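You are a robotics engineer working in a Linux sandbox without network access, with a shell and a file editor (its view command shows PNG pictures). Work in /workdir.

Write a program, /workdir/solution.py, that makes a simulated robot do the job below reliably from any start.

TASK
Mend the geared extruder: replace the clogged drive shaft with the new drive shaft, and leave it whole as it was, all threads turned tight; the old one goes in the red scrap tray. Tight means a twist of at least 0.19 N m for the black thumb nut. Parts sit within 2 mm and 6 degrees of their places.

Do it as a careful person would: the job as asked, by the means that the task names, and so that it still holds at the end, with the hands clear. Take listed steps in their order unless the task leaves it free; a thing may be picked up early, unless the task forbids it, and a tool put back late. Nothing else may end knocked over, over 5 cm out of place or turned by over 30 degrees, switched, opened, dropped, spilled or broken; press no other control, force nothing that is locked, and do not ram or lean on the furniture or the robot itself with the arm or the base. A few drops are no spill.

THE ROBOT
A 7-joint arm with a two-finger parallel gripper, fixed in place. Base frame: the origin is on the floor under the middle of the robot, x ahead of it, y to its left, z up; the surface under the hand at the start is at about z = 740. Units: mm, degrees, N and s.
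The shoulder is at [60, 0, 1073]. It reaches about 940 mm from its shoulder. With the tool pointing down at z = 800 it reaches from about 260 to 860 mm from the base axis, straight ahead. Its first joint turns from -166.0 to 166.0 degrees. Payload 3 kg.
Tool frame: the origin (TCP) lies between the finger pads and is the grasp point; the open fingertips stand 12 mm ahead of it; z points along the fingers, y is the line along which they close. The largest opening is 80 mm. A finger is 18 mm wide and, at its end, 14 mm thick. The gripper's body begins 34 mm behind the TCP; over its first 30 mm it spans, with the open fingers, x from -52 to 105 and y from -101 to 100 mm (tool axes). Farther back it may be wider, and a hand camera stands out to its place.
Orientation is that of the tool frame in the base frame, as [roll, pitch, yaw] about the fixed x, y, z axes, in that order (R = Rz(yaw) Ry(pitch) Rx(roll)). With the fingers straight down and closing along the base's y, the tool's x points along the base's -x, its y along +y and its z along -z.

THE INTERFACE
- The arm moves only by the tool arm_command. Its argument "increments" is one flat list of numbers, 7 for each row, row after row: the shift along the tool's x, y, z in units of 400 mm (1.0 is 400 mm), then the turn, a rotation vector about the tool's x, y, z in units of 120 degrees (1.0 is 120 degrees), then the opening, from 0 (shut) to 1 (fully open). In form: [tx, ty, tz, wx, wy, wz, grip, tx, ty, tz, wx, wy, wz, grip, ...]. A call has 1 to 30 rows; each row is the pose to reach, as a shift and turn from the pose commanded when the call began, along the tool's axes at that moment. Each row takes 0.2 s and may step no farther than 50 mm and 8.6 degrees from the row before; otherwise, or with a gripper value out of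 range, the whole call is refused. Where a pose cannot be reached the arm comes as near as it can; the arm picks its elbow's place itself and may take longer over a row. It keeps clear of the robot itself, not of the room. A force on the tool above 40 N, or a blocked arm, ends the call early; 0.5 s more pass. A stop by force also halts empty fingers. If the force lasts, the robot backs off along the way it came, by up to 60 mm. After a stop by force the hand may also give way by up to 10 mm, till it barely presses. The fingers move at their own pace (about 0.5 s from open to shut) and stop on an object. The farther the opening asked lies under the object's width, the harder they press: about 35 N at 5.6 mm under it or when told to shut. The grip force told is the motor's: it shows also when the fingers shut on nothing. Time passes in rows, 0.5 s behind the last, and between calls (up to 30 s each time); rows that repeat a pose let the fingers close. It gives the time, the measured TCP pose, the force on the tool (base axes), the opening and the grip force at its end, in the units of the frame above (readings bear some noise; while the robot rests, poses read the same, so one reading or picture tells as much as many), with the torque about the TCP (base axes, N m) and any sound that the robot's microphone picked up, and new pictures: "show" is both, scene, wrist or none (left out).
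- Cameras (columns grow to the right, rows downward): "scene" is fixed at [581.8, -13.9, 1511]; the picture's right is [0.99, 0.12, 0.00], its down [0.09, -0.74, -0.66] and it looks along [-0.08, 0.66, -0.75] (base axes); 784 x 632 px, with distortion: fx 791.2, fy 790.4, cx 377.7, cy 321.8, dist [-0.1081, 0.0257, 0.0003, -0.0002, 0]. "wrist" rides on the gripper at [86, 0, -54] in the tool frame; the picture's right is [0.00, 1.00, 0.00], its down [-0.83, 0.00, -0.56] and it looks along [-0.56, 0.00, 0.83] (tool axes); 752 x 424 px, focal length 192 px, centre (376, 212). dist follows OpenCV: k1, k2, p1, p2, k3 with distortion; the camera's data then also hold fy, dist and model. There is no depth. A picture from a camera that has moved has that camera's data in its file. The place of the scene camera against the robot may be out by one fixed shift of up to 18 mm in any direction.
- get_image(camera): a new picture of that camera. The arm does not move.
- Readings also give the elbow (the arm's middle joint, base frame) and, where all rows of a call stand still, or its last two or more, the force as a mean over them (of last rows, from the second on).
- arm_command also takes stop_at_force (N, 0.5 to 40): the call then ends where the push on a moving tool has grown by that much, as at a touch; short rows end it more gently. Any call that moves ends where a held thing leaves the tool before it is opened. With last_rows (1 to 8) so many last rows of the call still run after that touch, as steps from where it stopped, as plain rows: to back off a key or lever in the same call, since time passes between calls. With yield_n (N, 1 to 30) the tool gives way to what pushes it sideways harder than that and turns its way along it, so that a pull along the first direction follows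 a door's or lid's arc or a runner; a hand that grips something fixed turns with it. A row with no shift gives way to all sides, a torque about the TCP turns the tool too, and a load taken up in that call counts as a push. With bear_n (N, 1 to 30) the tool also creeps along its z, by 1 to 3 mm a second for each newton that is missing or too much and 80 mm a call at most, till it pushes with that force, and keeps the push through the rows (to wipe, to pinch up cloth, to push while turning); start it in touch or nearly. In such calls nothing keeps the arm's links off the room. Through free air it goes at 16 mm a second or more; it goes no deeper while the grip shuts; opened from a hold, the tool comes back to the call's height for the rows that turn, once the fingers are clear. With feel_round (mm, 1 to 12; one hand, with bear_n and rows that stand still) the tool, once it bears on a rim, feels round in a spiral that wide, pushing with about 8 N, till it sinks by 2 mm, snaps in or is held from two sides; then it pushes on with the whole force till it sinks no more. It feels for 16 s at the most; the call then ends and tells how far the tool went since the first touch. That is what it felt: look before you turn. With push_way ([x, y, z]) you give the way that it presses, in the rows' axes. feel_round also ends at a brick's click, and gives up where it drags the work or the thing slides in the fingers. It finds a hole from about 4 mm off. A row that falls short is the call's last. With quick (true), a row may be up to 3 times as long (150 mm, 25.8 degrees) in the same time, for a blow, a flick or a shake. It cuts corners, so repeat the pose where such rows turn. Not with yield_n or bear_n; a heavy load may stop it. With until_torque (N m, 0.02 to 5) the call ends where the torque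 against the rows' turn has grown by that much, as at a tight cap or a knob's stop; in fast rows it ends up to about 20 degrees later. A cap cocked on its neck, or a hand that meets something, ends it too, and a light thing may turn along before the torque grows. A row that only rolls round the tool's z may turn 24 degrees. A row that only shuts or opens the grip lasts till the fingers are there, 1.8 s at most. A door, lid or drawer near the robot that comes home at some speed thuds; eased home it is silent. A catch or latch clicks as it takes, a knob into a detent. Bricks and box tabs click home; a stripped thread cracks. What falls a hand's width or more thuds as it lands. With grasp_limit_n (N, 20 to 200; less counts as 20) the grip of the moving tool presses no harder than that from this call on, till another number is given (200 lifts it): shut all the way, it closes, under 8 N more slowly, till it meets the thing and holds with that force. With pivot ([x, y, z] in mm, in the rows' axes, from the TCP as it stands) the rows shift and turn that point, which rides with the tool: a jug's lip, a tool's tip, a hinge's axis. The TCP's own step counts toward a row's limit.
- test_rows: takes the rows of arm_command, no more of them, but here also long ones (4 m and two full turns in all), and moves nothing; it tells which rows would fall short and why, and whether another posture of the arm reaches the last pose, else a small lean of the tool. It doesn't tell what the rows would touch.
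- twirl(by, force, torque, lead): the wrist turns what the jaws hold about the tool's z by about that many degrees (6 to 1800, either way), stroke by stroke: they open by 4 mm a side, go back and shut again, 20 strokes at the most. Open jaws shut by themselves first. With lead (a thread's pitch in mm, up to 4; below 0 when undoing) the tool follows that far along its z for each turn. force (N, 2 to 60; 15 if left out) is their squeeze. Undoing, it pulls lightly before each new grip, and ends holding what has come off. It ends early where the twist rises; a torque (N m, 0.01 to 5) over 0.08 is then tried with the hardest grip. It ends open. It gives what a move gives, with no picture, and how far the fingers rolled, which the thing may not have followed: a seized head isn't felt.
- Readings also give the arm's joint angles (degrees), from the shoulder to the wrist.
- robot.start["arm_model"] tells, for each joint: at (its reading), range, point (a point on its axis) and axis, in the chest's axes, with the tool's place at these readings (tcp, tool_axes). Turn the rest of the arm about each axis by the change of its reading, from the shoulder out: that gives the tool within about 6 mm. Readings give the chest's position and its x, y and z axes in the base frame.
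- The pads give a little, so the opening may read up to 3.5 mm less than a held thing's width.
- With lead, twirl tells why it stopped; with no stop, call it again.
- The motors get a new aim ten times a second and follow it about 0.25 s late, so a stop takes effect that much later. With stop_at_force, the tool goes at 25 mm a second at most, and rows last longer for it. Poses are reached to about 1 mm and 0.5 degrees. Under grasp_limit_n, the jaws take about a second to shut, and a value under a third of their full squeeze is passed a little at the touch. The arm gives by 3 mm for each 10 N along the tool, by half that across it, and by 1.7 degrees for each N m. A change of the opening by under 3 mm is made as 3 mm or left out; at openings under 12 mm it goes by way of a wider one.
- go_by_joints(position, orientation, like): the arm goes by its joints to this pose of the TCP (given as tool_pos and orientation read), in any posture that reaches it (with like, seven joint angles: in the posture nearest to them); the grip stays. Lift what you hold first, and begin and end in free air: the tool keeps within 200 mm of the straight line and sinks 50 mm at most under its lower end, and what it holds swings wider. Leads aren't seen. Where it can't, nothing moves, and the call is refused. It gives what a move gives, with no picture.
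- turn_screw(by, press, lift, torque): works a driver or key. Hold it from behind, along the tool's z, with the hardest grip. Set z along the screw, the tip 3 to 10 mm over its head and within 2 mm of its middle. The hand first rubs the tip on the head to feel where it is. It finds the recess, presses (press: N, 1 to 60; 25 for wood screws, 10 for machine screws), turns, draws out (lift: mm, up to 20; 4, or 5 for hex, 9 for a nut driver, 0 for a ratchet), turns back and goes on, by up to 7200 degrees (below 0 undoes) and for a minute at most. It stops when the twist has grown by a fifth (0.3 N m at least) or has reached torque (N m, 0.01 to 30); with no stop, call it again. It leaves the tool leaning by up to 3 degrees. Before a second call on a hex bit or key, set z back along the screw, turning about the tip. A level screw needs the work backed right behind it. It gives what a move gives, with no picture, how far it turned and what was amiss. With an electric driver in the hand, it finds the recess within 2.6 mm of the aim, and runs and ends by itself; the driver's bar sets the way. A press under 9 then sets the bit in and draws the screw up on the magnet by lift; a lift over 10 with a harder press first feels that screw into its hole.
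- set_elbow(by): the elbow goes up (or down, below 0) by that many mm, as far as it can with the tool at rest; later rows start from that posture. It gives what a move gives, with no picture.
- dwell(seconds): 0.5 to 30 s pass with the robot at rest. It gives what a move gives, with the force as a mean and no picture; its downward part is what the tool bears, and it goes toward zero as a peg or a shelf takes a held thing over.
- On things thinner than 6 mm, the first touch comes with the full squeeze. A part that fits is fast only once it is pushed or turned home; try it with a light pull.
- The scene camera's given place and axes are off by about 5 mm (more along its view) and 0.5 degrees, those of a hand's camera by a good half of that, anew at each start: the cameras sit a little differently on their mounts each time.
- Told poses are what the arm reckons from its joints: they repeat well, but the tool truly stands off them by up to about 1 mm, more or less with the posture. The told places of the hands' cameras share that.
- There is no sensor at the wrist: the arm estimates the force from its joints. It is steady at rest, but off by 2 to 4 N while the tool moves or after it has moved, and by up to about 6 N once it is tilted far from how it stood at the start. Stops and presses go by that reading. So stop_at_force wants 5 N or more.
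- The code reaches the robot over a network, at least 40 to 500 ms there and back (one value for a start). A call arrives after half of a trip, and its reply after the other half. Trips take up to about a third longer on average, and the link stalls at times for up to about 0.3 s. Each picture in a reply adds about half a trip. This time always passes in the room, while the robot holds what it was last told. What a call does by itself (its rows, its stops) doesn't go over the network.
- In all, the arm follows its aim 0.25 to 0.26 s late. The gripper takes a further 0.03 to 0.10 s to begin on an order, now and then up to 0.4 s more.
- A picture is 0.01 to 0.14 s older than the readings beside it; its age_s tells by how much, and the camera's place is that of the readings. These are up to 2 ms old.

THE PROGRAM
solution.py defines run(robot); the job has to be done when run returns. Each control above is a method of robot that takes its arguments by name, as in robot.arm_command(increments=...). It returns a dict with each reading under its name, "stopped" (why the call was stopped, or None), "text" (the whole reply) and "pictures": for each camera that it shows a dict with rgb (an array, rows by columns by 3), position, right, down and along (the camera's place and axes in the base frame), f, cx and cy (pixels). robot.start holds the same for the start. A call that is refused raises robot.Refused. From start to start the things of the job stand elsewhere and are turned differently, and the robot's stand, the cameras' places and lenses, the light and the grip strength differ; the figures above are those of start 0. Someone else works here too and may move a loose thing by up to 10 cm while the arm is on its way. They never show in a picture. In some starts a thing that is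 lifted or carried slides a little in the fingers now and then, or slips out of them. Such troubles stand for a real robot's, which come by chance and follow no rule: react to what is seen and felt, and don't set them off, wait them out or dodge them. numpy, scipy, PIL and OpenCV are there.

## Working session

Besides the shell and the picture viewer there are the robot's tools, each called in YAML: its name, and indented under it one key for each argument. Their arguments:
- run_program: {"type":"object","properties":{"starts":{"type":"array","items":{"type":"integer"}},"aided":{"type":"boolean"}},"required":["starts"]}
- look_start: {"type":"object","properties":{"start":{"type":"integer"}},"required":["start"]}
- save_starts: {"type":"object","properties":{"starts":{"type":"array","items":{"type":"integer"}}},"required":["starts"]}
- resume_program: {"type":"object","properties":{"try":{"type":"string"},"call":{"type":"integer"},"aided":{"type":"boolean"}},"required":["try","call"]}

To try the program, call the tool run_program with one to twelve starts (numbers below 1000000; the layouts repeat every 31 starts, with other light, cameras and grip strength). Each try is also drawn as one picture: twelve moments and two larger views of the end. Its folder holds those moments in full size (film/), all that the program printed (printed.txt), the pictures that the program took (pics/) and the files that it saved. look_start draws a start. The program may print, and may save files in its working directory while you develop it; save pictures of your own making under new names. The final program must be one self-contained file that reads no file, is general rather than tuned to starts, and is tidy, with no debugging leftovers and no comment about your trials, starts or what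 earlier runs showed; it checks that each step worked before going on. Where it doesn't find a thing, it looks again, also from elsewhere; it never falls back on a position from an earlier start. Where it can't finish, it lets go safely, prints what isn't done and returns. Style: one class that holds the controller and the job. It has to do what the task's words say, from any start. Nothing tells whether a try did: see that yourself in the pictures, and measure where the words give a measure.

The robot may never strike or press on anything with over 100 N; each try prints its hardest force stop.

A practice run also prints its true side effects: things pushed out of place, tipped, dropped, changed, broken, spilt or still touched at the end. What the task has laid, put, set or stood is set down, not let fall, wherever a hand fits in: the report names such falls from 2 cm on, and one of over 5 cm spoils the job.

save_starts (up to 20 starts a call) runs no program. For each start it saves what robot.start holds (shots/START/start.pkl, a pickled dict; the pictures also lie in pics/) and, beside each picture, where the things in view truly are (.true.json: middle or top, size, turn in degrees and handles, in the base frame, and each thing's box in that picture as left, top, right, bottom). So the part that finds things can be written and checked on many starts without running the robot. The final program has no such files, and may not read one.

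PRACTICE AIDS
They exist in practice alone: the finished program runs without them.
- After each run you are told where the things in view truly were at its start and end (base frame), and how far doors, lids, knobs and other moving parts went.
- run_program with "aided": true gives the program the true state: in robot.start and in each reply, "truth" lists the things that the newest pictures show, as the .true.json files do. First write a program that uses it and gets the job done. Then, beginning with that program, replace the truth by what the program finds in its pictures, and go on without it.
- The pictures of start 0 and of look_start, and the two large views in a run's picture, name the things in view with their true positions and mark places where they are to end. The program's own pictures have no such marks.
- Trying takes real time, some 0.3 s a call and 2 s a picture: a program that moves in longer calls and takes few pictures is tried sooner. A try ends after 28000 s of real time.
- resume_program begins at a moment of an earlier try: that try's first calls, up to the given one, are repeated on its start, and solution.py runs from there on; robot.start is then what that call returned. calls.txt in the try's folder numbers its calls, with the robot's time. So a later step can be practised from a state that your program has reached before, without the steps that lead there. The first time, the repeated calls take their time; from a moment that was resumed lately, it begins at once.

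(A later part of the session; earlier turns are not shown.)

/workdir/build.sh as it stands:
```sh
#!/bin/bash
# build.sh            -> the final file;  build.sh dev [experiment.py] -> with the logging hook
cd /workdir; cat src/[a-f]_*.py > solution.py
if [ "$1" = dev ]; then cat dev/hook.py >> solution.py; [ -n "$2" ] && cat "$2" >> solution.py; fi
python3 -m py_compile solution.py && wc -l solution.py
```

```bash
cd /workdir; ./build.sh; cp solution.py dev/final_076.py; rm -rf /tmp/src_076; cp -r src /tmp/src_076; md5sum solution.py; diff dev/final_070.py solution.py; awk 'length>100' solution.py | wc -l; sed -n 1,400p solution.py
```

```text
1369 solution.py
12fb4e6aea6b46bceaef8f2a8e527447  solution.py
362c362
<                for cost, pose, _ in grips(21, 0, (19,), (0, 15, -15), (90,), (15.5,), 60)
---
>                for cost, pose, _ in grips(21, 0, (19,), range(-30, 31, 15), (90,), (15.5,), 60)
1089c1089
<         if abs(self.opening - self.width + 1) > 3.2:
---
>         if not -5.5 < self.opening - self.width < 2.5:
0
"""Replace the clogged drive shaft of the geared extruder.

Lengths are in mm and angles in degrees. Poses are 4 x 4 matrices in the base frame. The
extruder's own frame lies on the table under the drive shaft, with x toward the hot end and
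y toward the motor. Each loose part's frame lies in the middle of its underside.
"""
from contextlib import suppress
from functools import cache
from itertools import dropwhile, product
from operator import itemgetter
from types import SimpleNamespace

import cv2
import numpy as np
from numpy.linalg import inv, norm
from scipy.optimize import least_squares
from scipy.spatial.transform import Rotation
from scipy.stats import gmean

LIGHT, YELLOW, GREEN, RED, PINK, ANY = range(6)
FIRST = itemgetter(0)
UP = np.array([0.0, 0.0, 1.0])
DOWN = np.diag([-1.0, 1.0, -1.0, 1.0])
TABLE_HEIGHT = 740.0
TIGHT_TWIST = 0.35
HEX_PLAY = 10.0
HOVER = 36.0
SPARE_OPENING = 14.0
# Margins round the hand, each with its cost. The hand's model is a little larger than the hand.
MARGINS = {10: 5, 5: 9, 2: 20, 0: 100, -2: 400}


# ---------------------------------------------------------------- poses

def shift(x=0.0, y=0.0, z=0.0):
    pose = np.eye(4)
    pose[:3, 3] = x, y, z
    return pose


def turn(x=0.0, y=0.0, z=0.0):
    """The pose that turns by this rotation vector."""
    pose = np.eye(4)
    pose[:3, :3] = Rotation.from_rotvec([x, y, z], degrees=True).as_matrix()
    return pose


def apply(pose, points):
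    return np.asarray(points, float) @ pose[:3, :3].T + pose[:3, 3]


def rotvec(pose):
    return Rotation.from_matrix(pose[:3, :3]).as_rotvec(degrees=True)


def bearing(vector):
    return np.degrees(np.arctan2(vector[1], vector[0]))


def wrap(angle, period=360.0):
    return (angle + period / 2) % period - period / 2


def lean(pose):
    """How far the pose's z axis leans from straight up."""
    return np.degrees(np.arccos(np.clip(pose[2, 2], -1, 1)))


def grid(xs, ys, zs=(0,)):
    return np.array(list(product(xs, ys, zs)), float)


# ---------------------------------------------------------------- shapes

def circle(radius, x=0.0, y=0.0, corners=20, start=0.0):
    angles = np.radians(start + np.arange(corners) * 360 / corners)
    return np.c_[x + radius * np.cos(angles), y + radius * np.sin(angles)]


def box(x0, x1, y0, y1, radius=0.0):
    """A rectangle's outline, anticlockwise, with rounded corners."""
    middles = [(x1 - radius, y1 - radius), (x0 + radius, y1 - radius),
               (x0 + radius, y0 + radius), (x1 - radius, y0 + radius)]
    if not radius:
        return np.array(middles, float)
    return np.vstack([circle(radius, x, y, 12, 90 * i)[:4] for i, (x, y) in enumerate(middles)])


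def cogs(count, root, tip, profile, start=0.0):
    """A toothed outline. The profile gives a tooth's corners as (part of a pitch, at the tip)."""
    corners = [(start + (i + at) * 360 / count, tip if out else root)
               for i in range(count) for at, out in profile]
    return np.vstack([circle(radius, corners=1, start=angle) for angle, radius in corners])


def sides(outline, spacing):
    """Points along an outline at z = 0, with the way it runs and its outward normal there."""
    rows = []
    for a, b in zip(outline, np.roll(outline, -1, 0)):
        count = max(1, round(norm(b - a) / spacing))
        x, y = (b - a) / norm(b - a)
        rows += [[*(a + (b - a) * (i + 0.5) / count), 0, x, y, 0, y, -x, 0] for i in range(count)]
    return np.array(rows)


def shape(edges=(), solids=(), skin=(), spots=()):
    """What is known of a thing's form.

    edges: rows of point, tangent, the normals of the two faces that meet there, colour channel,
        contrast (+1: more of the colour inside, -1: less, 0: either), whether it is a marking,
        and the size of the detail that it belongs to
    solids: convex bodies, each as rows of outward normal and offset
    skin: points on the surface
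    spots: rows of a point, the way it faces (zero: all ways), a colour channel (LIGHT stands
        for black) and whether that colour shows there
    """
    return SimpleNamespace(edges=np.reshape(edges, (-1, 16)), solids=list(solids),
                           skin=np.reshape(skin, (-1, 3)), spots=np.reshape(spots, (-1, 8)))


def edge_rows(points, tangents, first, second, *labels):
    columns = [np.broadcast_to(v, points.shape) for v in (points, tangents, first, second)]
    return np.hstack(columns + [np.tile(labels, (len(points), 1))])


def marking(outline, z, channel, contrast, facing=1, detail=np.inf):
    """An outline on a flat face that looks up (facing 1) or down (-1)."""
    at, way, out = np.split(sides(outline, 5), 3, axis=1)
    return shape(edge_rows(at + z * UP, way, facing * UP, out, channel, contrast, 1, detail))


def prism(outline, z0, z1, channel=None, contrast=0, spacing=6.0):
    """A convex body. With a channel, its silhouette is looked for in pictures."""
    at, way, out = np.split(sides(outline, spacing), 3, axis=1)
    normals = sides(outline, np.inf)[:, 6:]
    corners = np.c_[outline, np.zeros(len(outline))]
    planes = np.vstack([np.c_[normals, np.sum(normals * corners, 1)], [*UP, z1], [*-UP, -z0]])
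    count = max(1, round((z1 - z0) / min(spacing, 4)))
    rim, middle = np.vstack([at, corners]), corners.mean(0)
    skin = [rim + z * UP for z in np.linspace(z0, z1, count // 3 + 2)]
    skin += [middle + (at[::2] - middle) * part + z1 * UP for part in (0.2, 0.6)]
    edges = []
    if channel is not None:
        edges = [edge_rows(at + z * UP, way, side * UP, out, channel, contrast, 0, np.inf)
                 for z, side in ((z0, -1), (z1, 1))]
        edges += [edge_rows(corners + z * UP, UP, np.roll(normals, 1, 0), normals,
                            channel, contrast, 0, np.inf)
                  for z in z0 + (np.arange(count) + 0.5) * (z1 - z0) / count]
    return shape(np.vstack(edges) if edges else (), [planes], np.vstack(skin))


def spots(channel, points, facing=0.0, shows=True):
    ways = np.broadcast_to(facing, np.shape(points))
    return shape(spots=[[*point, *way, channel, shows] for point, way in zip(points, ways)])


def ring(radius, z, count):
    return np.c_[circle(radius, corners=count), np.full(count, z)]


def join(*shapes):
    return shape(np.vstack([s.edges for s in shapes]), [body for s in shapes for body in s.solids],
                 np.vstack([s.skin for s in shapes]), np.vstack([s.spots for s in shapes]))


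def placed(thing, pose):
    """The shape as it stands at a pose."""
    rotation = pose[:3, :3]
    edges, colours = thing.edges.copy(), thing.spots.copy()
    edges[:, :12] = (edges[:, :12].reshape(-1, 3) @ rotation.T).reshape(-1, 12)
    edges[:, :3] += pose[:3, 3]
    colours[:, :6] = np.c_[apply(pose, colours[:, :3]), colours[:, 3:6] @ rotation.T]
    solids = [np.c_[body[:, :3] @ rotation.T, body[:, 3] + body[:, :3] @ rotation.T @ pose[:3, 3]]
              for body in thing.solids]
    return shape(edges, solids, apply(pose, thing.skin), colours)


def hidden(points, eye, solids):
    """Which points a solid hides from the eye."""
    planes, firsts = np.vstack(solids), np.cumsum([0] + [len(body) for body in solids[:-1]])
    rate = planes[:, :3] @ (points - eye).T
    reach = (planes[:, 3] - 0.3 - planes[:, :3] @ eye)[:, None] / np.where(rate, rate, 1e-9)
    enters = np.maximum.reduceat(np.where(rate < 0, reach, 0), firsts)
    leaves = np.minimum.reduceat(np.where(rate < 0, 1, reach), firsts)
    return (enters < leaves).any(0)


def gaps(points, solids):
    """About how far each point lies outside the nearest solid."""
    planes, firsts = np.vstack(solids), np.cumsum([0] + [len(body) for body in solids[:-1]])
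    return np.maximum.reduceat(planes[:, :3] @ points.T - planes[:, 3:], firsts).min(0)


def gap(first, second):
    """About how far two shapes are apart."""
    return min(gaps(first.skin, second.solids).min(), gaps(second.skin, first.solids).min())


def lowest(thing, pose):
    return apply(pose, thing.skin)[:, 2].min()


# ---------------------------------------------------------------- the things of the job

GEAR = join(
    prism(circle(30), 0, 11.4),
    prism(circle(11), 11.4, 25, LIGHT),
    marking(circle(11), 25, LIGHT, 0),
    marking(circle(3.8, corners=12), 0, ANY, 0, facing=-1),
    *[marking(cogs(39, 28.3, 31.9, [(-0.33, 0), (-0.11, 1), (0.11, 1), (0.33, 0)], 90),
              z, LIGHT, 1, facing, detail=2.3) for z, facing in ((11.4, 1), (0, -1))],
    *[marking(circle(5.86, x, y, 14), z, LIGHT, -1, facing)
      for x, y in circle(19.35, 0, 0, 6, 30) for z, facing in ((11.4, 1), (0, -1))])

NUT = join(
    shape(prism(cogs(12, 12.3, 13.5, [(-0.41, 0), (-0.08, 1), (0.08, 1), (0.41, 0)]),
                4.9, 14.7, LIGHT, -1, spacing=10).edges),
    prism(circle(12.7), 4.9, 14.7),
    prism(circle(8), 0, 4.9),
    marking(circle(4.95, corners=16), 14.7, YELLOW, 1),
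    marking(circle(8, corners=16), 0, ANY, 0, facing=-1),
    marking(circle(2.7, corners=12), 0, ANY, 0, facing=-1),
    spots(LIGHT, ring(8.5, 12, 6)))

COVER = join(
    prism(box(-76, 76, -15.9, 15.9, 9), 0.8, 9.4, GREEN, 1),
    *[marking(circle(radius), 10, GREEN, contrast, detail=2)
      for radius, contrast in ((10.65, -1), (9.05, 1), (5.55, -1))],
    *[marking(circle(3.6, x, corners=12), 10, GREEN, -1, detail=5) for x in (-61.5, 61.5)],
    spots(GREEN, grid((-45, -20, 20, 45), (-6, 6), [8])))


def shaft_form(*rim):
    return join(prism(circle(3.95, corners=12), 0, 9.9, ANY, spacing=3),
                prism(circle(8.9, corners=24), 9.9, 27.8, *rim, spacing=3),
                prism(circle(3.9, corners=24), 27.8, 69, ANY, spacing=3),
                spots(YELLOW, [*grid([0], [0], (45, 55, 65)), *ring(18, 19, 4)], shows=False))


# The new shaft's hob is brass all over; the old one's wears a band of pink clog.
NEW_SHAFT = join(shaft_form(YELLOW, 1), spots(YELLOW, grid((-4, 4), (-4, 4), (13, 25))))
OLD_SHAFT = join(shaft_form(ANY), spots(YELLOW, ring(6.5, 27.8, 6), UP),
                 spots(PINK, ring(8.9, 19, 12), ring(1, 0, 12)))

TRAY = join(
    shape(prism(box(-39, 39, -58.5, 58.5, 6), 0, 27, RED, 1).edges),
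    prism(box(-39, 39, -58.5, 58.5), 0, 3),
    *[prism(box(x, x + 3, -58.5, 58.5), 0, 27) for x in (-39, 36)],
    *[prism(box(-39, 39, y, y + 3), 0, 27) for y in (-58.5, 55.5)],
    spots(RED, grid((-25, 25), (-45, 0, 45), (15,))))

# Base plate, block, idler, motor, pinion, hot end, inlet, guide tubes, pillars and studs.
BODY = join(
    prism(box(-84.5, 84.5, -44.3, 69.4), 0, 7.4, LIGHT, -1, spacing=10),
    prism(box(-76, 76, -34, 18), 7, 25),
    prism(circle(11, 0, -22, 8), 25, 38),
    prism(box(-21, 21, 19, 61, 6), 7, 55),
    prism(circle(9.5, 0, 40.5, 8), 55, 76),
    prism(box(76, 126, -12, 12), 0, 45),
    prism(box(-106, -76, -10, 10), 0, 8),
    *[prism(box(x, x + 33, -12, -8), 33, 37) for x in (-50, 17)],
    *[prism(box(x, x + 26, -25, 16), 25, 46) for x in (-76, 50)],
    *[prism(circle(3, x, corners=6), 46, 67) for x in (-61.5, 61.5)])

WHOLE = join(BODY, placed(GEAR, shift(z=56)), placed(COVER, shift(z=46)),
             *[placed(NUT, shift(x, 0, 56)) for x in (-61.5, 61.5)],
             shape(solids=placed(OLD_SHAFT, shift(z=16)).solids))
WHOLE.spots = spots(GREEN, grid((-43, 43), (-8, 8), (54,))).spots

# The tool's height when the fingertips stand on the big gear's disc.
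ON_GEAR_DISC = 79.4

# The instruction card leans back behind the motor. The hand keeps in front of its whole plane.
CARD = placed(shape(marking(box(-210, 210, 0, 282), 0, LIGHT, 1).edges,
                    prism(box(-600, 600, 0, 300), -200, 0, spacing=600).solids), turn(x=70))

# Where loose things may lie, in the extruder's frame.
BENCH = (-300, 262, -315, 220)


@cache
def fingers(opening, margin=0.0, stroke=0.0):
    """The gripper's body and its fingers, all along a closing stroke, with a margin round them."""
    inner, outer, side = max(opening - stroke, 0) / 2, (opening + margin) / 2, 9 + margin / 2
    body = prism(box(-32 - margin, 32 + margin, -101 - margin, 101 + margin), -110, margin - 34)
    jaws = [prism(box(-side, side, inner, outer + thick), z0, z1)
            for thick, z0, z1 in ((15, -4, 12), (25, -34, -4))]
    return join(body, *jaws, *[placed(jaw, turn(z=180)) for jaw in jaws])


@cache
def hand(opening, margin):
    """The room that the fingers, the body, the camera and the wrist take, in the tool frame."""
    camera = prism(box(-52 - margin, 105 + margin, -24 - margin, 24 + margin), -110, margin - 45)
    wrist = prism(circle(55 + margin, corners=8), -260, -110, spacing=25)
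    return join(fingers(opening, margin, SPARE_OPENING), camera, wrist)


def grips(width, x, heights, yaws, tilts=(0,), backs=(0,), cost=0):
    """Ways to grip a part: their cost, the tool's pose in the part's frame and the part's width."""
    return [(cost + 4 * heights.index(z) + abs(tilt) + back,
             turn(z=yaw) @ shift(x, 0, z) @ DOWN @ turn(y=tilt) @ shift(z=-back), width)
            for z, yaw, tilt, back in product(heights, yaws, tilts, backs)]


def tumbles(tilts, step, yaws=(0,), least=0.01):
    """Attitudes that lean by these tilts, to all sides in steps of about so many degrees."""
    return [turn(z=way) @ turn(y=tilt) @ turn(z=yaw) for tilt, yaw in product(tilts, yaws)
            for way in np.arange(0, 360, step / max(np.sin(np.radians(tilt)), least))]


def loose(name, form, period=0, clarity=0.65, seat=None, berth=(0, -150), perches=(0,), rests=(),
          falls=(), holds=()):
    """A loose thing.

    period: the turn about its z after which it is the same; 0 if it is round
    clarity: the score of a good match in a picture
    seat: its place in the extruder's frame
    berth: where it is best set aside, so that no part is carried over another
    perches: the heights at which it can rest on or over its seat
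    rests, falls: how else than upright it can lie on the table, and how anywhere after a fall
    holds: how it can be gripped

    It also carries where it was last seen (pose), whether it has to be looked for (lost),
    how often a step with it went wrong (mishaps) and whether it is fitted and checked (home).
    """
    return SimpleNamespace(**locals(), pose=None, lost=False, mishaps=0, home=False)


def make_gear():
    around = range(0, 360, 15)
    return loose("big gear", GEAR, 120, seat=shift(z=56), berth=(0, -205), perches=(0, 19),
                 falls=tumbles((1, 15, 30, 90, 150, 165, 179), 15, (0, 20, 40)),
                 holds=grips(22, 0, (25,), around, (0, 15, -15))
                 + grips(63, 0, (5,), around, (63, 76, 127, 140, 153), (0, 4, 8)))


def make_nut(side, x):
    around = range(0, 360, 15)
    return loose(f"{side} thumb nut", NUT, 30, clarity=0.55, seat=shift(x, 0, 56),
                 berth=(2.4 * x, -110), perches=(0, 6),
                 falls=tumbles((1, 30, 60, 90, 120, 150, 179), 30),
                 holds=grips(27, 0, (14, 17), around)
                 + grips(27, 0, (10,), around, (20, -20, 40, -40, 63, 76, 90, -76, 115), (4, 8))
                 + grips(27, 0, (-1.5,), around, (153, 160, 170)))


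def make_cover():
    holds = [hold for cost, x in ((0, 36), (20, -36), (30, 58), (30, -58), (40, 10))
             for hold in grips(32, x, (13,), (0, 180), (0, 15, -15), (0, 2, 4), cost)]
    rolled = [(cost + 2 * abs(roll), shift(z=5) @ turn(x=roll) @ shift(z=-5) @ pose, width)
              for cost, pose, width in holds for roll in (0, 12, -12, 24, -24)]
    return loose("bearing cover", COVER, 180, seat=shift(z=46), berth=(0, -105),
                 falls=tumbles((1, 7, 14, 21), 6, least=1) + tumbles((15, 30), 6, (90,), least=1),
                 holds=rolled)


def make_shaft(kind, form):
    around, across = range(0, 360, 15), (45, 63, 76, 90, 104, 120)
    # In a tight spot, a lying shaft is pinched by the top of its hob, from end to end.
    pinches = [(cost + abs(skew) + 2 * abs(x), pose @ turn(z=90 + way + skew) @ shift(x), 21)
               for cost, pose, _ in grips(21, 0, (19,), range(-30, 31, 15), (90,), (15.5,), 60)
               for way, skew, x in product((0, 180), range(-45, 46, 15), (0, 5, -5))]
    return loose(f"{kind} drive shaft", form, clarity=0.45, seat=shift(z=16),
                 rests=[shift(-26, 0, 9) @ turn(y=90)], falls=tumbles(range(1, 142, 10), 10),
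                 holds=grips(7.5, 0, (56, 61, 48), around, (0, 8, -8, 16, -16, 24, -24))
                 + grips(7.5, 0, (56, 64, 47, 38), around, across, (0, 4, 8))
                 + grips(7.5, 0, (56, 64, 47, 38), around, np.negative(across), (0, 4, 8), 50)
                 + grips(18, 0, (19,), around, (*across, *np.negative(across)), (0, 4, 8), 70)
                 + pinches)


class ExtruderMender:
    """The controller and the job.

    An InterruptedError is a mishap after which a step is tried again; a RuntimeError ends the job.
    """

    def __init__(self, robot):
        self.robot = robot
        self.shoulder = np.add(robot.start["chest position"], robot.start["arm_model"]["point"][0])
        self.mount = np.zeros(6)
        self.frame = self.held = self.grip = self.width = None
        self.failed_grips, self.crowding = [], []
        self.jaws = 80.0
        self.note(robot.start)
        self.aim = self.tool

        self.gear, self.cover = make_gear(), make_cover()
        self.nuts = [make_nut("left", -61.5), make_nut("right", 61.5)]
        self.old, self.new = make_shaft("clogged", OLD_SHAFT), make_shaft("new", NEW_SHAFT)
        self.tray, self.card = loose("scrap tray", TRAY, 180, perches=()), loose("card", CARD)
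        self.stack = [self.new, self.cover, *self.nuts, self.gear]
        self.things = [*self.stack, self.old, self.tray, self.card]

    # ------------------------------------------------------------ pictures

    def view(self, picture, tool=None):
        """A picture with its camera, split into brightness and four colour channels."""
        told = np.eye(4)
```

```bash
cd /workdir; sed -n 400,900p solution.py
```

```text
        told = np.eye(4)
        told[:3] = np.transpose([picture[key] for key in ("right", "down", "along", "position")])
        rgb = cv2.GaussianBlur(picture["rgb"].astype(np.float32), (0, 0), 0.6)
        logs = np.log(rgb + 8)
        sample = logs[::4, ::4].reshape(-1, 3)
        logs -= np.median(sample - sample.mean(1, keepdims=True), 0) + np.median(sample)
        r, g, b = cv2.split(logs)
        colours = cv2.merge([logs.max(2),
                             np.clip(np.minimum(r, g) - b - np.maximum(g - r, 0), 0.1, 0.7),
                             np.clip(g - np.maximum(r, b), 0.05, 0.5),
                             np.clip(r - np.maximum(g, b), 0.35, 1.0),
                             np.clip(np.minimum(r, b) - g, 0.08, 0.3)])
        return SimpleNamespace(
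            told=told, tool=tool, rgb=rgb, colours=colours, slopes={}, dist=picture.get("dist"),
            focus=np.array([picture["f"], picture.get("fy", picture["f"])]),
            centre=np.array([picture["cx"], picture["cy"]]) - 0.5,
            size=np.array(rgb.shape[1::-1]),
            blocks=[] if tool is None else placed(fingers(round(self.opening)), tool).solids)

    def look(self, camera="wrist"):
        picture = self.robot.get_image(camera=camera)["pictures"][camera]
        return self.view(picture, self.tool if camera == "wrist" else None)

    def camera(self, view, mount=None):
        """The camera's pose. The wrist camera's is corrected by how it really sits on the hand."""
        if view.tool is None:
            return view.told
        mount = self.mount if mount is None else mount
        return shift(*view.tool[:3, :3] @ mount[:3]) @ view.told @ turn(*mount[3:])

    def project(self, view, points, mount=None):
        camera = self.camera(view, mount)
        local = (points - camera[:3, 3]) @ camera[:3, :3]
        xy = local[..., :2] / np.maximum(local[..., 2:], 1)
        if view.dist is not None:
            square = np.minimum((xy * xy).sum(-1, keepdims=True), 1)
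            xy = xy * (1 + view.dist[0] * square + view.dist[1] * square ** 2)
        return xy * view.focus + view.centre

    def outline(self, form, pose, view, others, finest):
        """The edges that should show, without detail of under so many pixels.

        Gives their points, outward normals in the picture, channels and contrasts.
        """
        thing, eye = placed(form, pose), self.camera(view)[:3, 3]
        edges = thing.edges
        rays, at = eye - edges[:, :3], self.project(view, edges[:, :3])
        first, second = ((rays * edges[:, i:i + 3]).sum(1) > 0 for i in (6, 9))
        edges = edges[np.where(edges[:, 14] > 0, first, first != second)
                      & (edges[:, 15] * view.focus[0] > finest * norm(rays, axis=1))
                      & ((at > 2) & (at < view.size - 3)).all(1)]
        edges = edges[~hidden(edges[:, :3], eye, [*thing.solids, *view.blocks, *others])]
        points = edges[:, :3]
        outward = edges[:, 9:12] + edges[:, 6:9] * (1 - edges[:, 14:15])
        along, out = (self.project(view, points + 0.1 * way) - self.project(view, points)
                      for way in (edges[:, 3:6], outward))
        normals = along[:, ::-1] * [1, -1] / np.maximum(norm(along, axis=1, keepdims=True), 1e-9)
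        normals *= np.sign((normals * out).sum(1, keepdims=True))
        return points, normals, edges[:, 12].astype(int), edges[:, 13]

    @staticmethod
    def pixels(view, at):
        """The row and column indices of these places in a picture."""
        return [np.clip(at[..., i] + 0.5, 0, view.size[i] - 1).astype(int) for i in (1, 0)]

    def agreement(self, view, at, normals, channels, contrasts, blur):
        """How well the picture's edges at these places lie as expected, from 0 to 1."""
        if blur not in view.slopes:
            smooth = cv2.GaussianBlur(view.colours, (0, 0), blur)
            slope = np.stack([np.gradient(smooth, axis=1), np.gradient(smooth, axis=0)], -1)
            steepest = norm(slope, axis=-1).argmax(-1)[..., None, None]
            slope = np.concatenate([slope, np.take_along_axis(slope, steepest, 2)], 2)
            slope /= np.sqrt((slope ** 2).sum(-1, keepdims=True) + (0.04 / (blur + 0.5)) ** 2)
            slope[[0, -1]] = slope[:, [0, -1]] = 0
            view.slopes[blur] = slope
        slopes = view.slopes[blur][(*self.pixels(view, at), channels)]
        rise = np.einsum("...i,...i", slopes, normals)
        return np.square(rise * rise) * (rise * contrasts <= 0)

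    def tinted(self, form, pose, offsets, views, share=0.3):
        """For each shift of a pose, whether two pictures (or the only one) show its colours."""
        if not len(form.spots):
            return np.ones(len(offsets), bool)
        points, ways = apply(pose, form.spots[:, :3]), form.spots[:, 3:6] @ pose[:3, :3].T
        channels, wanted = form.spots[:, 6].astype(int), form.spots[:, 7] > 0
        least, votes = np.array([-0.3, 0.2, 0.12, 0.5, 0.13])[channels], 0
        for view in views:
            at = self.project(view, points + offsets[:, None])
            strong = view.colours[(*self.pixels(view, at), channels)] > least
            shows = (strong != (channels == LIGHT)) & ((at > 0) & (at < view.size)).all(-1)
            rays = self.camera(view)[:3, 3] - points.mean(0) - offsets
            due = wanted & (rays @ ways.T >= 0.6 * np.outer(norm(rays, axis=1), norm(ways, axis=1)))
            votes += ((shows & due).sum(1) > share * due.sum(1)) & ((shows & ~wanted).sum(1) < 3)
        return votes >= min(2, len(views))

    def search(self, form, poses, offsets, views, others, blur):
        """Try each pose at each shift. Gives the best of every 40 mm tile, best first."""
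        tiles = np.unique(np.rint(offsets / 40), axis=0, return_inverse=True)[1].ravel()
        found = []
        for pose in poses:
            likely = self.tinted(form, pose, offsets, views)
            for tile in np.unique(tiles[likely]):
                group = offsets[likely & (tiles == tile)]
                middle, worth = group.mean(0), 0
                for view in views:
                    edges = self.outline(form, shift(*middle) @ pose, view, others, 6 * blur)
                    points, *looks = (column[::len(column) // 120 + 1] for column in edges)
                    at = self.project(view, points + (group - middle)[:, None])
                    worth += self.agreement(view, at, *looks, blur).sum(1) / (len(points) + 10)
                found.append((worth.max(), shift(*group[worth.argmax()]) @ pose))
        return [pose for _, pose in sorted(found, key=FIRST, reverse=True)]

    def matches(self, form, pose, view, others, reach):
        """Pair the expected edge points with the picture's edges within so many pixels.

        Gives the points in the thing's frame, their normals, where they are seen, their weights
        and their channels.
        """
        points, normals, *looks = self.outline(form, pose, view, others, 1.4 * reach)
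        if not len(points):
            return points, normals, normals, np.zeros(0), looks[0]
        steps = np.arange(-reach - 1, reach + 1.01, 0.5)
        expected = self.project(view, points)
        at = expected + steps[:, None, None] * normals
        profile = cv2.remap(view.rgb, at.astype(np.float32), None, cv2.INTER_CUBIC,
                            borderMode=cv2.BORDER_REPLICATE)
        rise = norm(profile[2:] - profile[:-2], axis=2)
        agree = self.agreement(view, at[2:-2], normals, *looks, 0.7)
        agree *= (rise[1:-1] >= rise[2:]) & (rise[1:-1] > rise[:-2]) & (agree > 0.15)
        nearness = np.exp(-0.5 * (steps[2:-2, None] / reach) ** 2)
        best, each = (agree * np.sqrt(rise[1:-1]) * nearness).argmax(0), np.arange(len(points))
        a, b, c = (rise[best + i, each] for i in range(3))
        peak = np.clip(0.25 * (a - c) / np.minimum(a - 2 * b + c, -1e-6), -0.5, 0.5)
        seen = expected + (steps[best + 2] + peak)[:, None] * normals
        return apply(inv(pose), points), normals, seen, agree[best, each], looks[0]

    def fit(self, form, pose, views, others, slack, axes=None, reaches=(4, 2.5, 1.5)):
        """Bring a thing's edges onto those in the pictures. Gives a score from 0 to 1 and the pose.

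        slack: how far the pose may be off along and about the axes (six values), and optionally
            how far the wrist camera's mount may be (six more), which is then corrected too
        """
        axes = shift(*pose[:3, 3]) if axes is None else axes
        slack, start, mount = np.r_[slack, np.zeros(12 - len(slack))], pose, self.mount

        def unpack(guess):
            change = np.zeros(12)
            change[slack > 0] = guess * slack[slack > 0]
            moved = axes @ shift(*change[:3]) @ turn(*change[3:6]) @ inv(axes) @ start
            return moved, mount + change[6:]

        def misses(guess):
            moved, fitted = unpack(guess)
            return np.concatenate([
                ((self.project(view, apply(moved, points), fitted) - seen) * normals).sum(1)
                for view, (points, normals, seen, *_) in zip(views, pairs)])

        def cost(guess):
            scaled = weights * misses(guess) / (reach / 4)
            return np.r_[reach / 4 * np.sign(scaled) * np.sqrt(np.log1p(scaled ** 2)), 0.7 * guess]

        guess = np.zeros(np.count_nonzero(slack))
        for reach in reaches:
            pairs = [self.matches(form, pose, view, others, reach) for view in views]
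            weights, channels = (np.concatenate([pair[i] for pair in pairs]) for i in (3, 4))
            guess = least_squares(cost, guess, max_nfev=15).x
            pose, self.mount = unpack(guess)
        counts = np.bincount(channels, minlength=1)
        scores = np.bincount(channels, weights * np.exp(-misses(guess) ** 2), 1) / (counts + 5)
        in_sight = counts.max() > 20 * len(views)
        return (gmean(scores[counts > 4] + 0.01) if in_sight else 0.0), pose

    # ------------------------------------------------------------ moving

    def note(self, reply):
        """Keep the readings of a reply, and notice when the held part is gone."""
        self.tool = shift(*reply["tool_pos"])
        attitude = Rotation.from_euler("xyz", reply["orientation"], degrees=True)
        self.tool[:3, :3] = attitude.as_matrix()
        self.opening, self.stopped = reply["opening"], reply["stopped"] or ""
        self.last_joint = reply["joint angles"][-1]
        if self.held:
            part = self.held
            part.pose = self.tool @ inv(self.grip)
            if "left the tool" in self.stopped or self.opening < self.width / 3:
                self.held, part.lost = None, True
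                raise InterruptedError(f"the {part.name} slipped out of the fingers")

    def order(self, control, aim=None, **arguments):
        """Call a control. The next rows start from its aim, or from where it stopped short."""
        reply = getattr(self.robot, control)(**arguments)
        try:
            self.note(reply)
        finally:
            reached = aim is not None and not self.stopped and "out of reach" not in reply["text"]
            self.aim = aim if reached else self.tool
        return reply

    def rows(self, poses):
        steps = [inv(self.aim) @ pose for pose in poses]
        return [float(value) for step in steps
                for value in (*step[:3, 3] / 400, *rotvec(step) / 120, self.jaws / 80)]

    def azimuth(self, pose):
        return bearing(pose[:3, 3] - self.shoulder)

    def roll(self, pose):
        """About how the arm's last joint stands with the tool at this pose."""
        return wrap(self.azimuth(pose) - bearing(pose[:2, 1]) + 135) - 45

    def stretch(self, pose):
        """How long the arm is with the tool at this pose. It can't be over 807 mm."""
        wrist = pose[:3, 3] - 210 * pose[:3, 2] - self.shoulder
        along = wrist @ pose[:3, 2]
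        return np.hypot(along, norm(wrist - along * pose[:3, 2]) - 88) + 88

    def path(self, start, goal, step):
        """Poses along the straight line, kept in reach and turning as the last joint allows."""
        roll = self.last_joint + wrap(self.roll(start) - self.last_joint)
        swing = wrap(self.azimuth(goal) - self.azimuth(start)) - self.roll(goal) + roll
        swing = wrap(swing) if abs(wrap(swing)) < 20 else swing
        tilt = rotvec(inv(start) @ turn(z=-swing) @ goal)
        line = goal[:3, 3] - start[:3, 3]
        count = int(max(norm(line) / step, (abs(swing) + norm(tilt)) / 7.5)) + 1
        poses = []
        for share in np.arange(1, count + 1) / count:
            pose = turn(z=swing * share) @ start @ turn(*tilt * share)
            pose[:3, 3] = start[:3, 3] + line * share
            pose[:3, 3] -= max(0, self.stretch(pose) - 800) * turn(z=self.azimuth(pose))[:3, 0]
            poses.append(pose)
        return poses

    def follow(self, goal, step, **options):
        """Go straight toward a pose until it is reached or the arm stops short of it."""
        poses = self.path(self.aim, goal, step)
        for first in range(0, len(poses), 22):
            rows = poses[first:first + 22]
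            self.order("arm_command", rows[-1], increments=self.rows(rows + rows[-1:]), **options)
            if self.aim is not rows[-1]:
                return

    def move(self, goal):
        """Go straight to a pose through free air."""
        if np.allclose(goal, self.aim, atol=1e-3):
            return
        self.follow(goal, 25 if self.held else 40)
        if self.stopped or norm(self.tool[:3, 3] - goal[:3, 3]) > 4:
            self.aim = self.tool
            raise InterruptedError(self.stopped or "the arm fell short of a pose")

    def lower(self, goal, force=7):
        """Go down gently as far as a pose or a touch. Gives how far above the pose it ended."""
        self.follow(goal, 3, stop_at_force=force)
        return self.tool[2, 3] - goal[2, 3]

    def rise(self, height):
        self.move(shift(z=height) @ self.aim)

    def rise_clear(self):
        self.rise(max(0, TABLE_HEIGHT + 200 - self.tool[2, 3]))

    def set_jaws(self, opening):
        self.jaws = opening
        self.order("arm_command", self.aim, increments=self.rows([self.aim] * 3))

    def release(self):
        """Open the fingers and lift them off."""
        self.held = None
        self.set_jaws(self.width + SPARE_OPENING)
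        self.rise(HOVER)

    # ------------------------------------------------------------ planning

    def surroundings(self, without=None):
        """The extruder and the loose things whose places are known, but for the held one."""
        known = [thing for thing in self.things if thing.pose is not None and not thing.lost]
        return join(placed(BODY, self.frame), *[placed(thing.form, thing.pose) for thing in known
                                                if thing not in (without, self.held)])

    def is_free(self, tool, others, opening, margin, room=0.0):
        """Whether the hand keeps a margin to everything, and the held part this much room."""
        mine = hand(round(opening), margin)
        if lowest(mine, tool) < self.frame[2, 3] or gap(placed(mine, tool), others) < 0:
            return False
        if self.held and room:
            return gap(placed(self.held.form, tool @ inv(self.grip)), others) > room
        return True

    def in_reach(self, tool):
        """Whether the wrist is neither too far out nor too near, nor turned to the end."""
        return 290 < self.stretch(tool) < 798 and -196 < self.roll(tool) < 105

    def joints_allow(self, tool):
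        """For a pose that leans much, ask the robot whether its joints go that far."""
        if lean(tool @ DOWN) < 20:
            return True
        poses = self.path(self.aim, tool, 40)
        rows = self.rows(poses[::-1][::len(poses) // 30 + 1][::-1])
        return "every row is in reach" in self.robot.test_rows(increments=rows)["text"]

    def choose(self, options, target=None, room=0.0):
        """The best of some options (cost, tool pose, opening) that is in reach and has room."""
        others, ranked, refused = self.surroundings(target), [], set()
        for index, (cost, pose, _) in enumerate(options):
            if self.in_reach(pose):
                roll = self.roll(pose)
                cost += lean(pose @ DOWN) / 2 + abs(roll) / 15 + abs(roll - self.last_joint) / 20
                ranked += [(cost + price, margin, index) for margin, price in MARGINS.items()]
        for _, margin, index in sorted(ranked):
            _, pose, opening = options[index]
            attitude = tuple(np.rint(rotvec(pose @ DOWN) / 5))
            if attitude not in refused and self.is_free(pose, others, opening, margin, room):
                if self.joints_allow(pose):
                    return pose, opening
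                refused.add(attitude)
        raise InterruptedError("no pose of the hand is both in reach and clear")

    def clear_height(self, poses, others):
        """By how much these poses have to be raised to pass over everything."""
        sway = 0.1 * norm(self.held.form.skin - self.grip[:3, 3], axis=1).max() if self.held else 0
        height = 0
        for pose in poses:
            while height < 200 and not self.is_free(shift(z=height) @ pose, others,
                                                    self.opening, 5, 5 + sway):
                height += 5
        return height

    def travel(self, goal):
        """Go up, across and down to a pose, no higher than is needed."""
        level = max(self.aim[2, 3], goal[2, 3])
        start, end = (shift(z=level - pose[2, 3]) @ pose for pose in (self.aim, goal))
        over = shift(z=self.clear_height([start] + self.path(start, end, 12), self.surroundings()))
        for pose in (over @ start, over @ end, goal):
            self.move(pose)

    def upright(self, x, y, z, yaw=0):
        """The tool pointing down at a place in the extruder's frame, its camera to the front."""
        return self.frame @ shift(x, y, z) @ turn(z=90 + yaw) @ DOWN

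    def outward(self, azimuth, radius, height):
        """The tool pointing down at a place round the shoulder, its camera to the robot."""
        return shift(*self.shoulder[:2]) @ turn(z=azimuth) @ shift(radius, 0, height) @ DOWN

    def swing(self, goal, like):
        """Go to a pose by the joints, in a posture like this one. False if that is refused."""
        angles = Rotation.from_matrix(goal[:3, :3]).as_euler("xyz", degrees=True)
        try:
            self.order("go_by_joints", position=goal[:3, 3].tolist(), orientation=angles.tolist(),
                       like=[float(angle) for angle in like])
        except self.robot.Refused:
            return False
        return True

    def unhook(self):
        """Get the forearm out from behind the stand's mast: swing back, fold, turn and unfold."""
        behind = (self.azimuth(self.tool) + more for more in (20, 35, 50, 65))
        if not any(self.swing(self.outward(azimuth, 400, 1100),
                              [min(azimuth, 160), -30, max(azimuth - 160, 0), 140, 0, 65, 0])
                   for azimuth in behind):
            raise RuntimeError("the arm can't leave its posture")
        fold = [(400, 1100), (380, 1250), (300, 1350), (200, 1380), (130, 1380), (90, 1380)]
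        stops = [(170, *fold[0])] + [(180, *place) for place in fold]
        stops += [(azimuth, *fold[-1]) for azimuth in range(160, 79, -20)]
        for stop in stops + [(80, 200, 1380), (80, 300, 1300), (80, 400, 1100)]:
            self.follow(self.outward(*stop), 40)

    def swing_to(self, goal):
        """Go to a pose high over the table and take the ordinary posture, elbow up."""
        like = [self.azimuth(goal), 0, 0, 110, 0, 70, 0]
        if not self.swing(goal, like):
            self.unhook()
            if not self.swing(goal, like):
                raise RuntimeError("the arm can't get to the extruder")

    # ------------------------------------------------------------ finding things

    def spot_extruder(self, view):
        """Look for the whole extruder anywhere in reach. Gives its frame, or None."""
        cells = grid(np.arange(-900, 960, 4), np.arange(-900, 900, 4), [TABLE_HEIGHT])
        cells = cells[np.abs(norm((cells - self.shoulder)[:, :2], axis=1) - 600) < 300]
        found = self.search(WHOLE, [turn(z=yaw) for yaw in range(0, 360, 8)], cells, [view], [], 2)
        fits = [self.fit(WHOLE, pose, [view], [], (8, 8, 8, 1, 1, 4), reaches=(6, 4, 2.5, 1.5))
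                for pose in found[:6]]
        score, pose = max(fits, key=FIRST, default=(0, None))
        if score < 0.3:
            return None
        # Only the base plate tells the front from the back.
        fits = [self.fit(BODY, way, [view], placed(WHOLE, way).solids, (1, 1, 0, 0, 0, 0.5))
                for way in (pose, pose @ turn(z=180))]
        score, pose = max(fits, key=FIRST)
        if score < 0.3:
            return None
        return shift(*pose[:2, 3], TABLE_HEIGHT) @ turn(z=bearing(pose[:2, 0]))

    def overviews(self):
        """The first picture of the scene, then new ones of both cameras with the arm elsewhere."""
        yield self.view(self.robot.start["pictures"]["scene"])
        first = self.azimuth(self.tool)
        for azimuth in sorted(range(-120, 121, 40), key=lambda azimuth: abs(azimuth - first)):
            self.swing_to(self.outward(azimuth, 520, TABLE_HEIGHT + 310))
            yield self.look()
            yield self.look("scene")

    def find_extruder(self):
        """Look for the extruder until a closer look bears a sighting out. Gives the close views."""
        for view in self.overviews():
            self.frame, self.mount = self.spot_extruder(view), np.zeros(6)
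            if self.frame is not None:
                try:
                    return self.measure_extruder()
                except InterruptedError as mishap:
                    print(f"Mishap: {mishap}.")
                    self.rise_clear()
        raise RuntimeError("the extruder isn't to be seen")

    def fit_extruder(self, views, reaches):
        """Fit the extruder's frame and the wrist camera's mount together."""
        slack = (4, 4, 0, 0, 0, 2, 3, 3, 10, 0.5, 0.5, 0.5)
        score, self.frame = self.fit(WHOLE, self.frame, views, [], slack, reaches=reaches)
        if score < 0.33:
            raise InterruptedError("the pictures of the extruder don't agree")

    def measure_extruder(self):
        """Fix the extruder's frame from several views and a touch. Gives the close views."""
        reach = norm((self.frame[:3, 3] - self.shoulder)[:2])
        self.swing_to(self.outward(self.azimuth(self.frame), reach - 170, TABLE_HEIGHT + 260))
        self.rise(-70)
        views = [self.look()]
        near = grid(np.arange(-45, 45, 2.5), np.arange(-45, 45, 2.5))
        turned = [self.frame @ turn(z=yaw) for yaw in (-3, 0, 3)]
        found = self.search(WHOLE, turned, near, views, [], 1.5)
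        if not found:
            raise InterruptedError("the hand's camera doesn't see the extruder")
        self.frame = self.fit(WHOLE, found[0], views, [], (5, 5, 0, 0, 0, 3))[1]
        for place in ((20, 0, 125, -85), (-20, 0, 125, 85), (0, 20, 125)):
            self.move(self.upright(*place))
            views.append(self.look())
        self.fit_extruder(views, (10, 6, 4, 2.5))
        self.jaws = 36
        self.move(self.upright(0, 0, 110))
        error = self.lower(self.upright(0, 0, ON_GEAR_DISC - 15)) - 15
        if not self.stopped:
            raise InterruptedError("the fingers don't feel the big gear")
        self.rise(HOVER)
        self.frame = shift(z=error) @ self.frame
        self.fit_extruder(views, (6, 4, 2.5, 1.5))
        return views[1:]

    def take_stock(self):
        """Find the extruder with its parts, and what stands round it."""
        views = self.find_extruder()
        for part in (self.gear, *self.nuts, self.cover, self.old):
            part.pose = self.frame @ part.seat
        self.find_card(views)
        for thing in (self.tray, self.new):
            score, pose = self.spot(thing, views)
            if score > 0.3 and lean(pose) < 3:
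                thing.pose = pose
            thing.lost = thing.pose is None or score < 0.75

    def find_card(self, views):
        """Find the instruction card, if one stands behind the extruder."""
        behind = grid(range(-150, 151, 10), range(90, 280, 3)) @ self.frame[:3, :3].T
        others = self.surroundings().solids
        found = self.search(CARD, [self.frame @ turn(z=yaw) for yaw in range(-12, 13, 2)],
                            behind, views[-1:], others, 2)
        fits = [self.fit(CARD, pose, views, others, (10, 5, 0, 0, 0, 2), reaches=(6, 4, 2.5))
                for pose in found[:6]]
        score, pose = max(fits, key=FIRST)
        self.card.pose = pose if score > 0.1 else None

    def best_fit(self, thing, poses, views):
        """Refine some guesses of a thing's pose. Gives the best one's score, about 1 if it is
        as good as usual, and the pose. A thing that stands upright stays so, at its height.
        """
        others, fits = self.surroundings(thing).solids, []
        for pose in poses:
            give = 0 if lean(pose) < 0.5 else 4 if len(views) > 1 else 0.5
            slack = (2 + give / 2, 2 + give / 2, give, 2 * give, 2 * give, 4 + give)
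            middle = shift(*apply(pose, thing.form.skin.mean(0)))
            reaches = (6, 4, 2.5, 1.5) if give > 1 else (4, 2.5, 1.5)
            score, pose = self.fit(thing.form, pose, views, others, slack, middle, reaches)
            if self.plausible(thing, [pose], 1):
                coloured = self.tinted(thing.form, pose, np.zeros((1, 3)), views).all()
                fits.append((score / thing.clarity / (1 if coloured else 2), pose))
        return max(fits, key=FIRST, default=(0, None))

    def confirm(self, thing, *views):
        """Whether a thing is within a few mm of where it was thought to be; refines its pose."""
        yaws = range(-16, 15, 4) if thing.period else [0]
        poses, near = [thing.pose @ turn(z=yaw) for yaw in yaws], grid(range(-7, 8), range(-7, 8))
        found = self.search(thing.form, poses, near, views, self.surroundings(thing).solids, 1)
        score, pose = self.best_fit(thing, [thing.pose] + found[:3], views)
        thing.lost = score < 0.3
        if not thing.lost:
            thing.pose = pose
        return not thing.lost

    def on_seat(self, part):
        """Whether a part was last seen on or right over its seat."""
        return (part.pose is not None and lean(part.pose) < 10
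```

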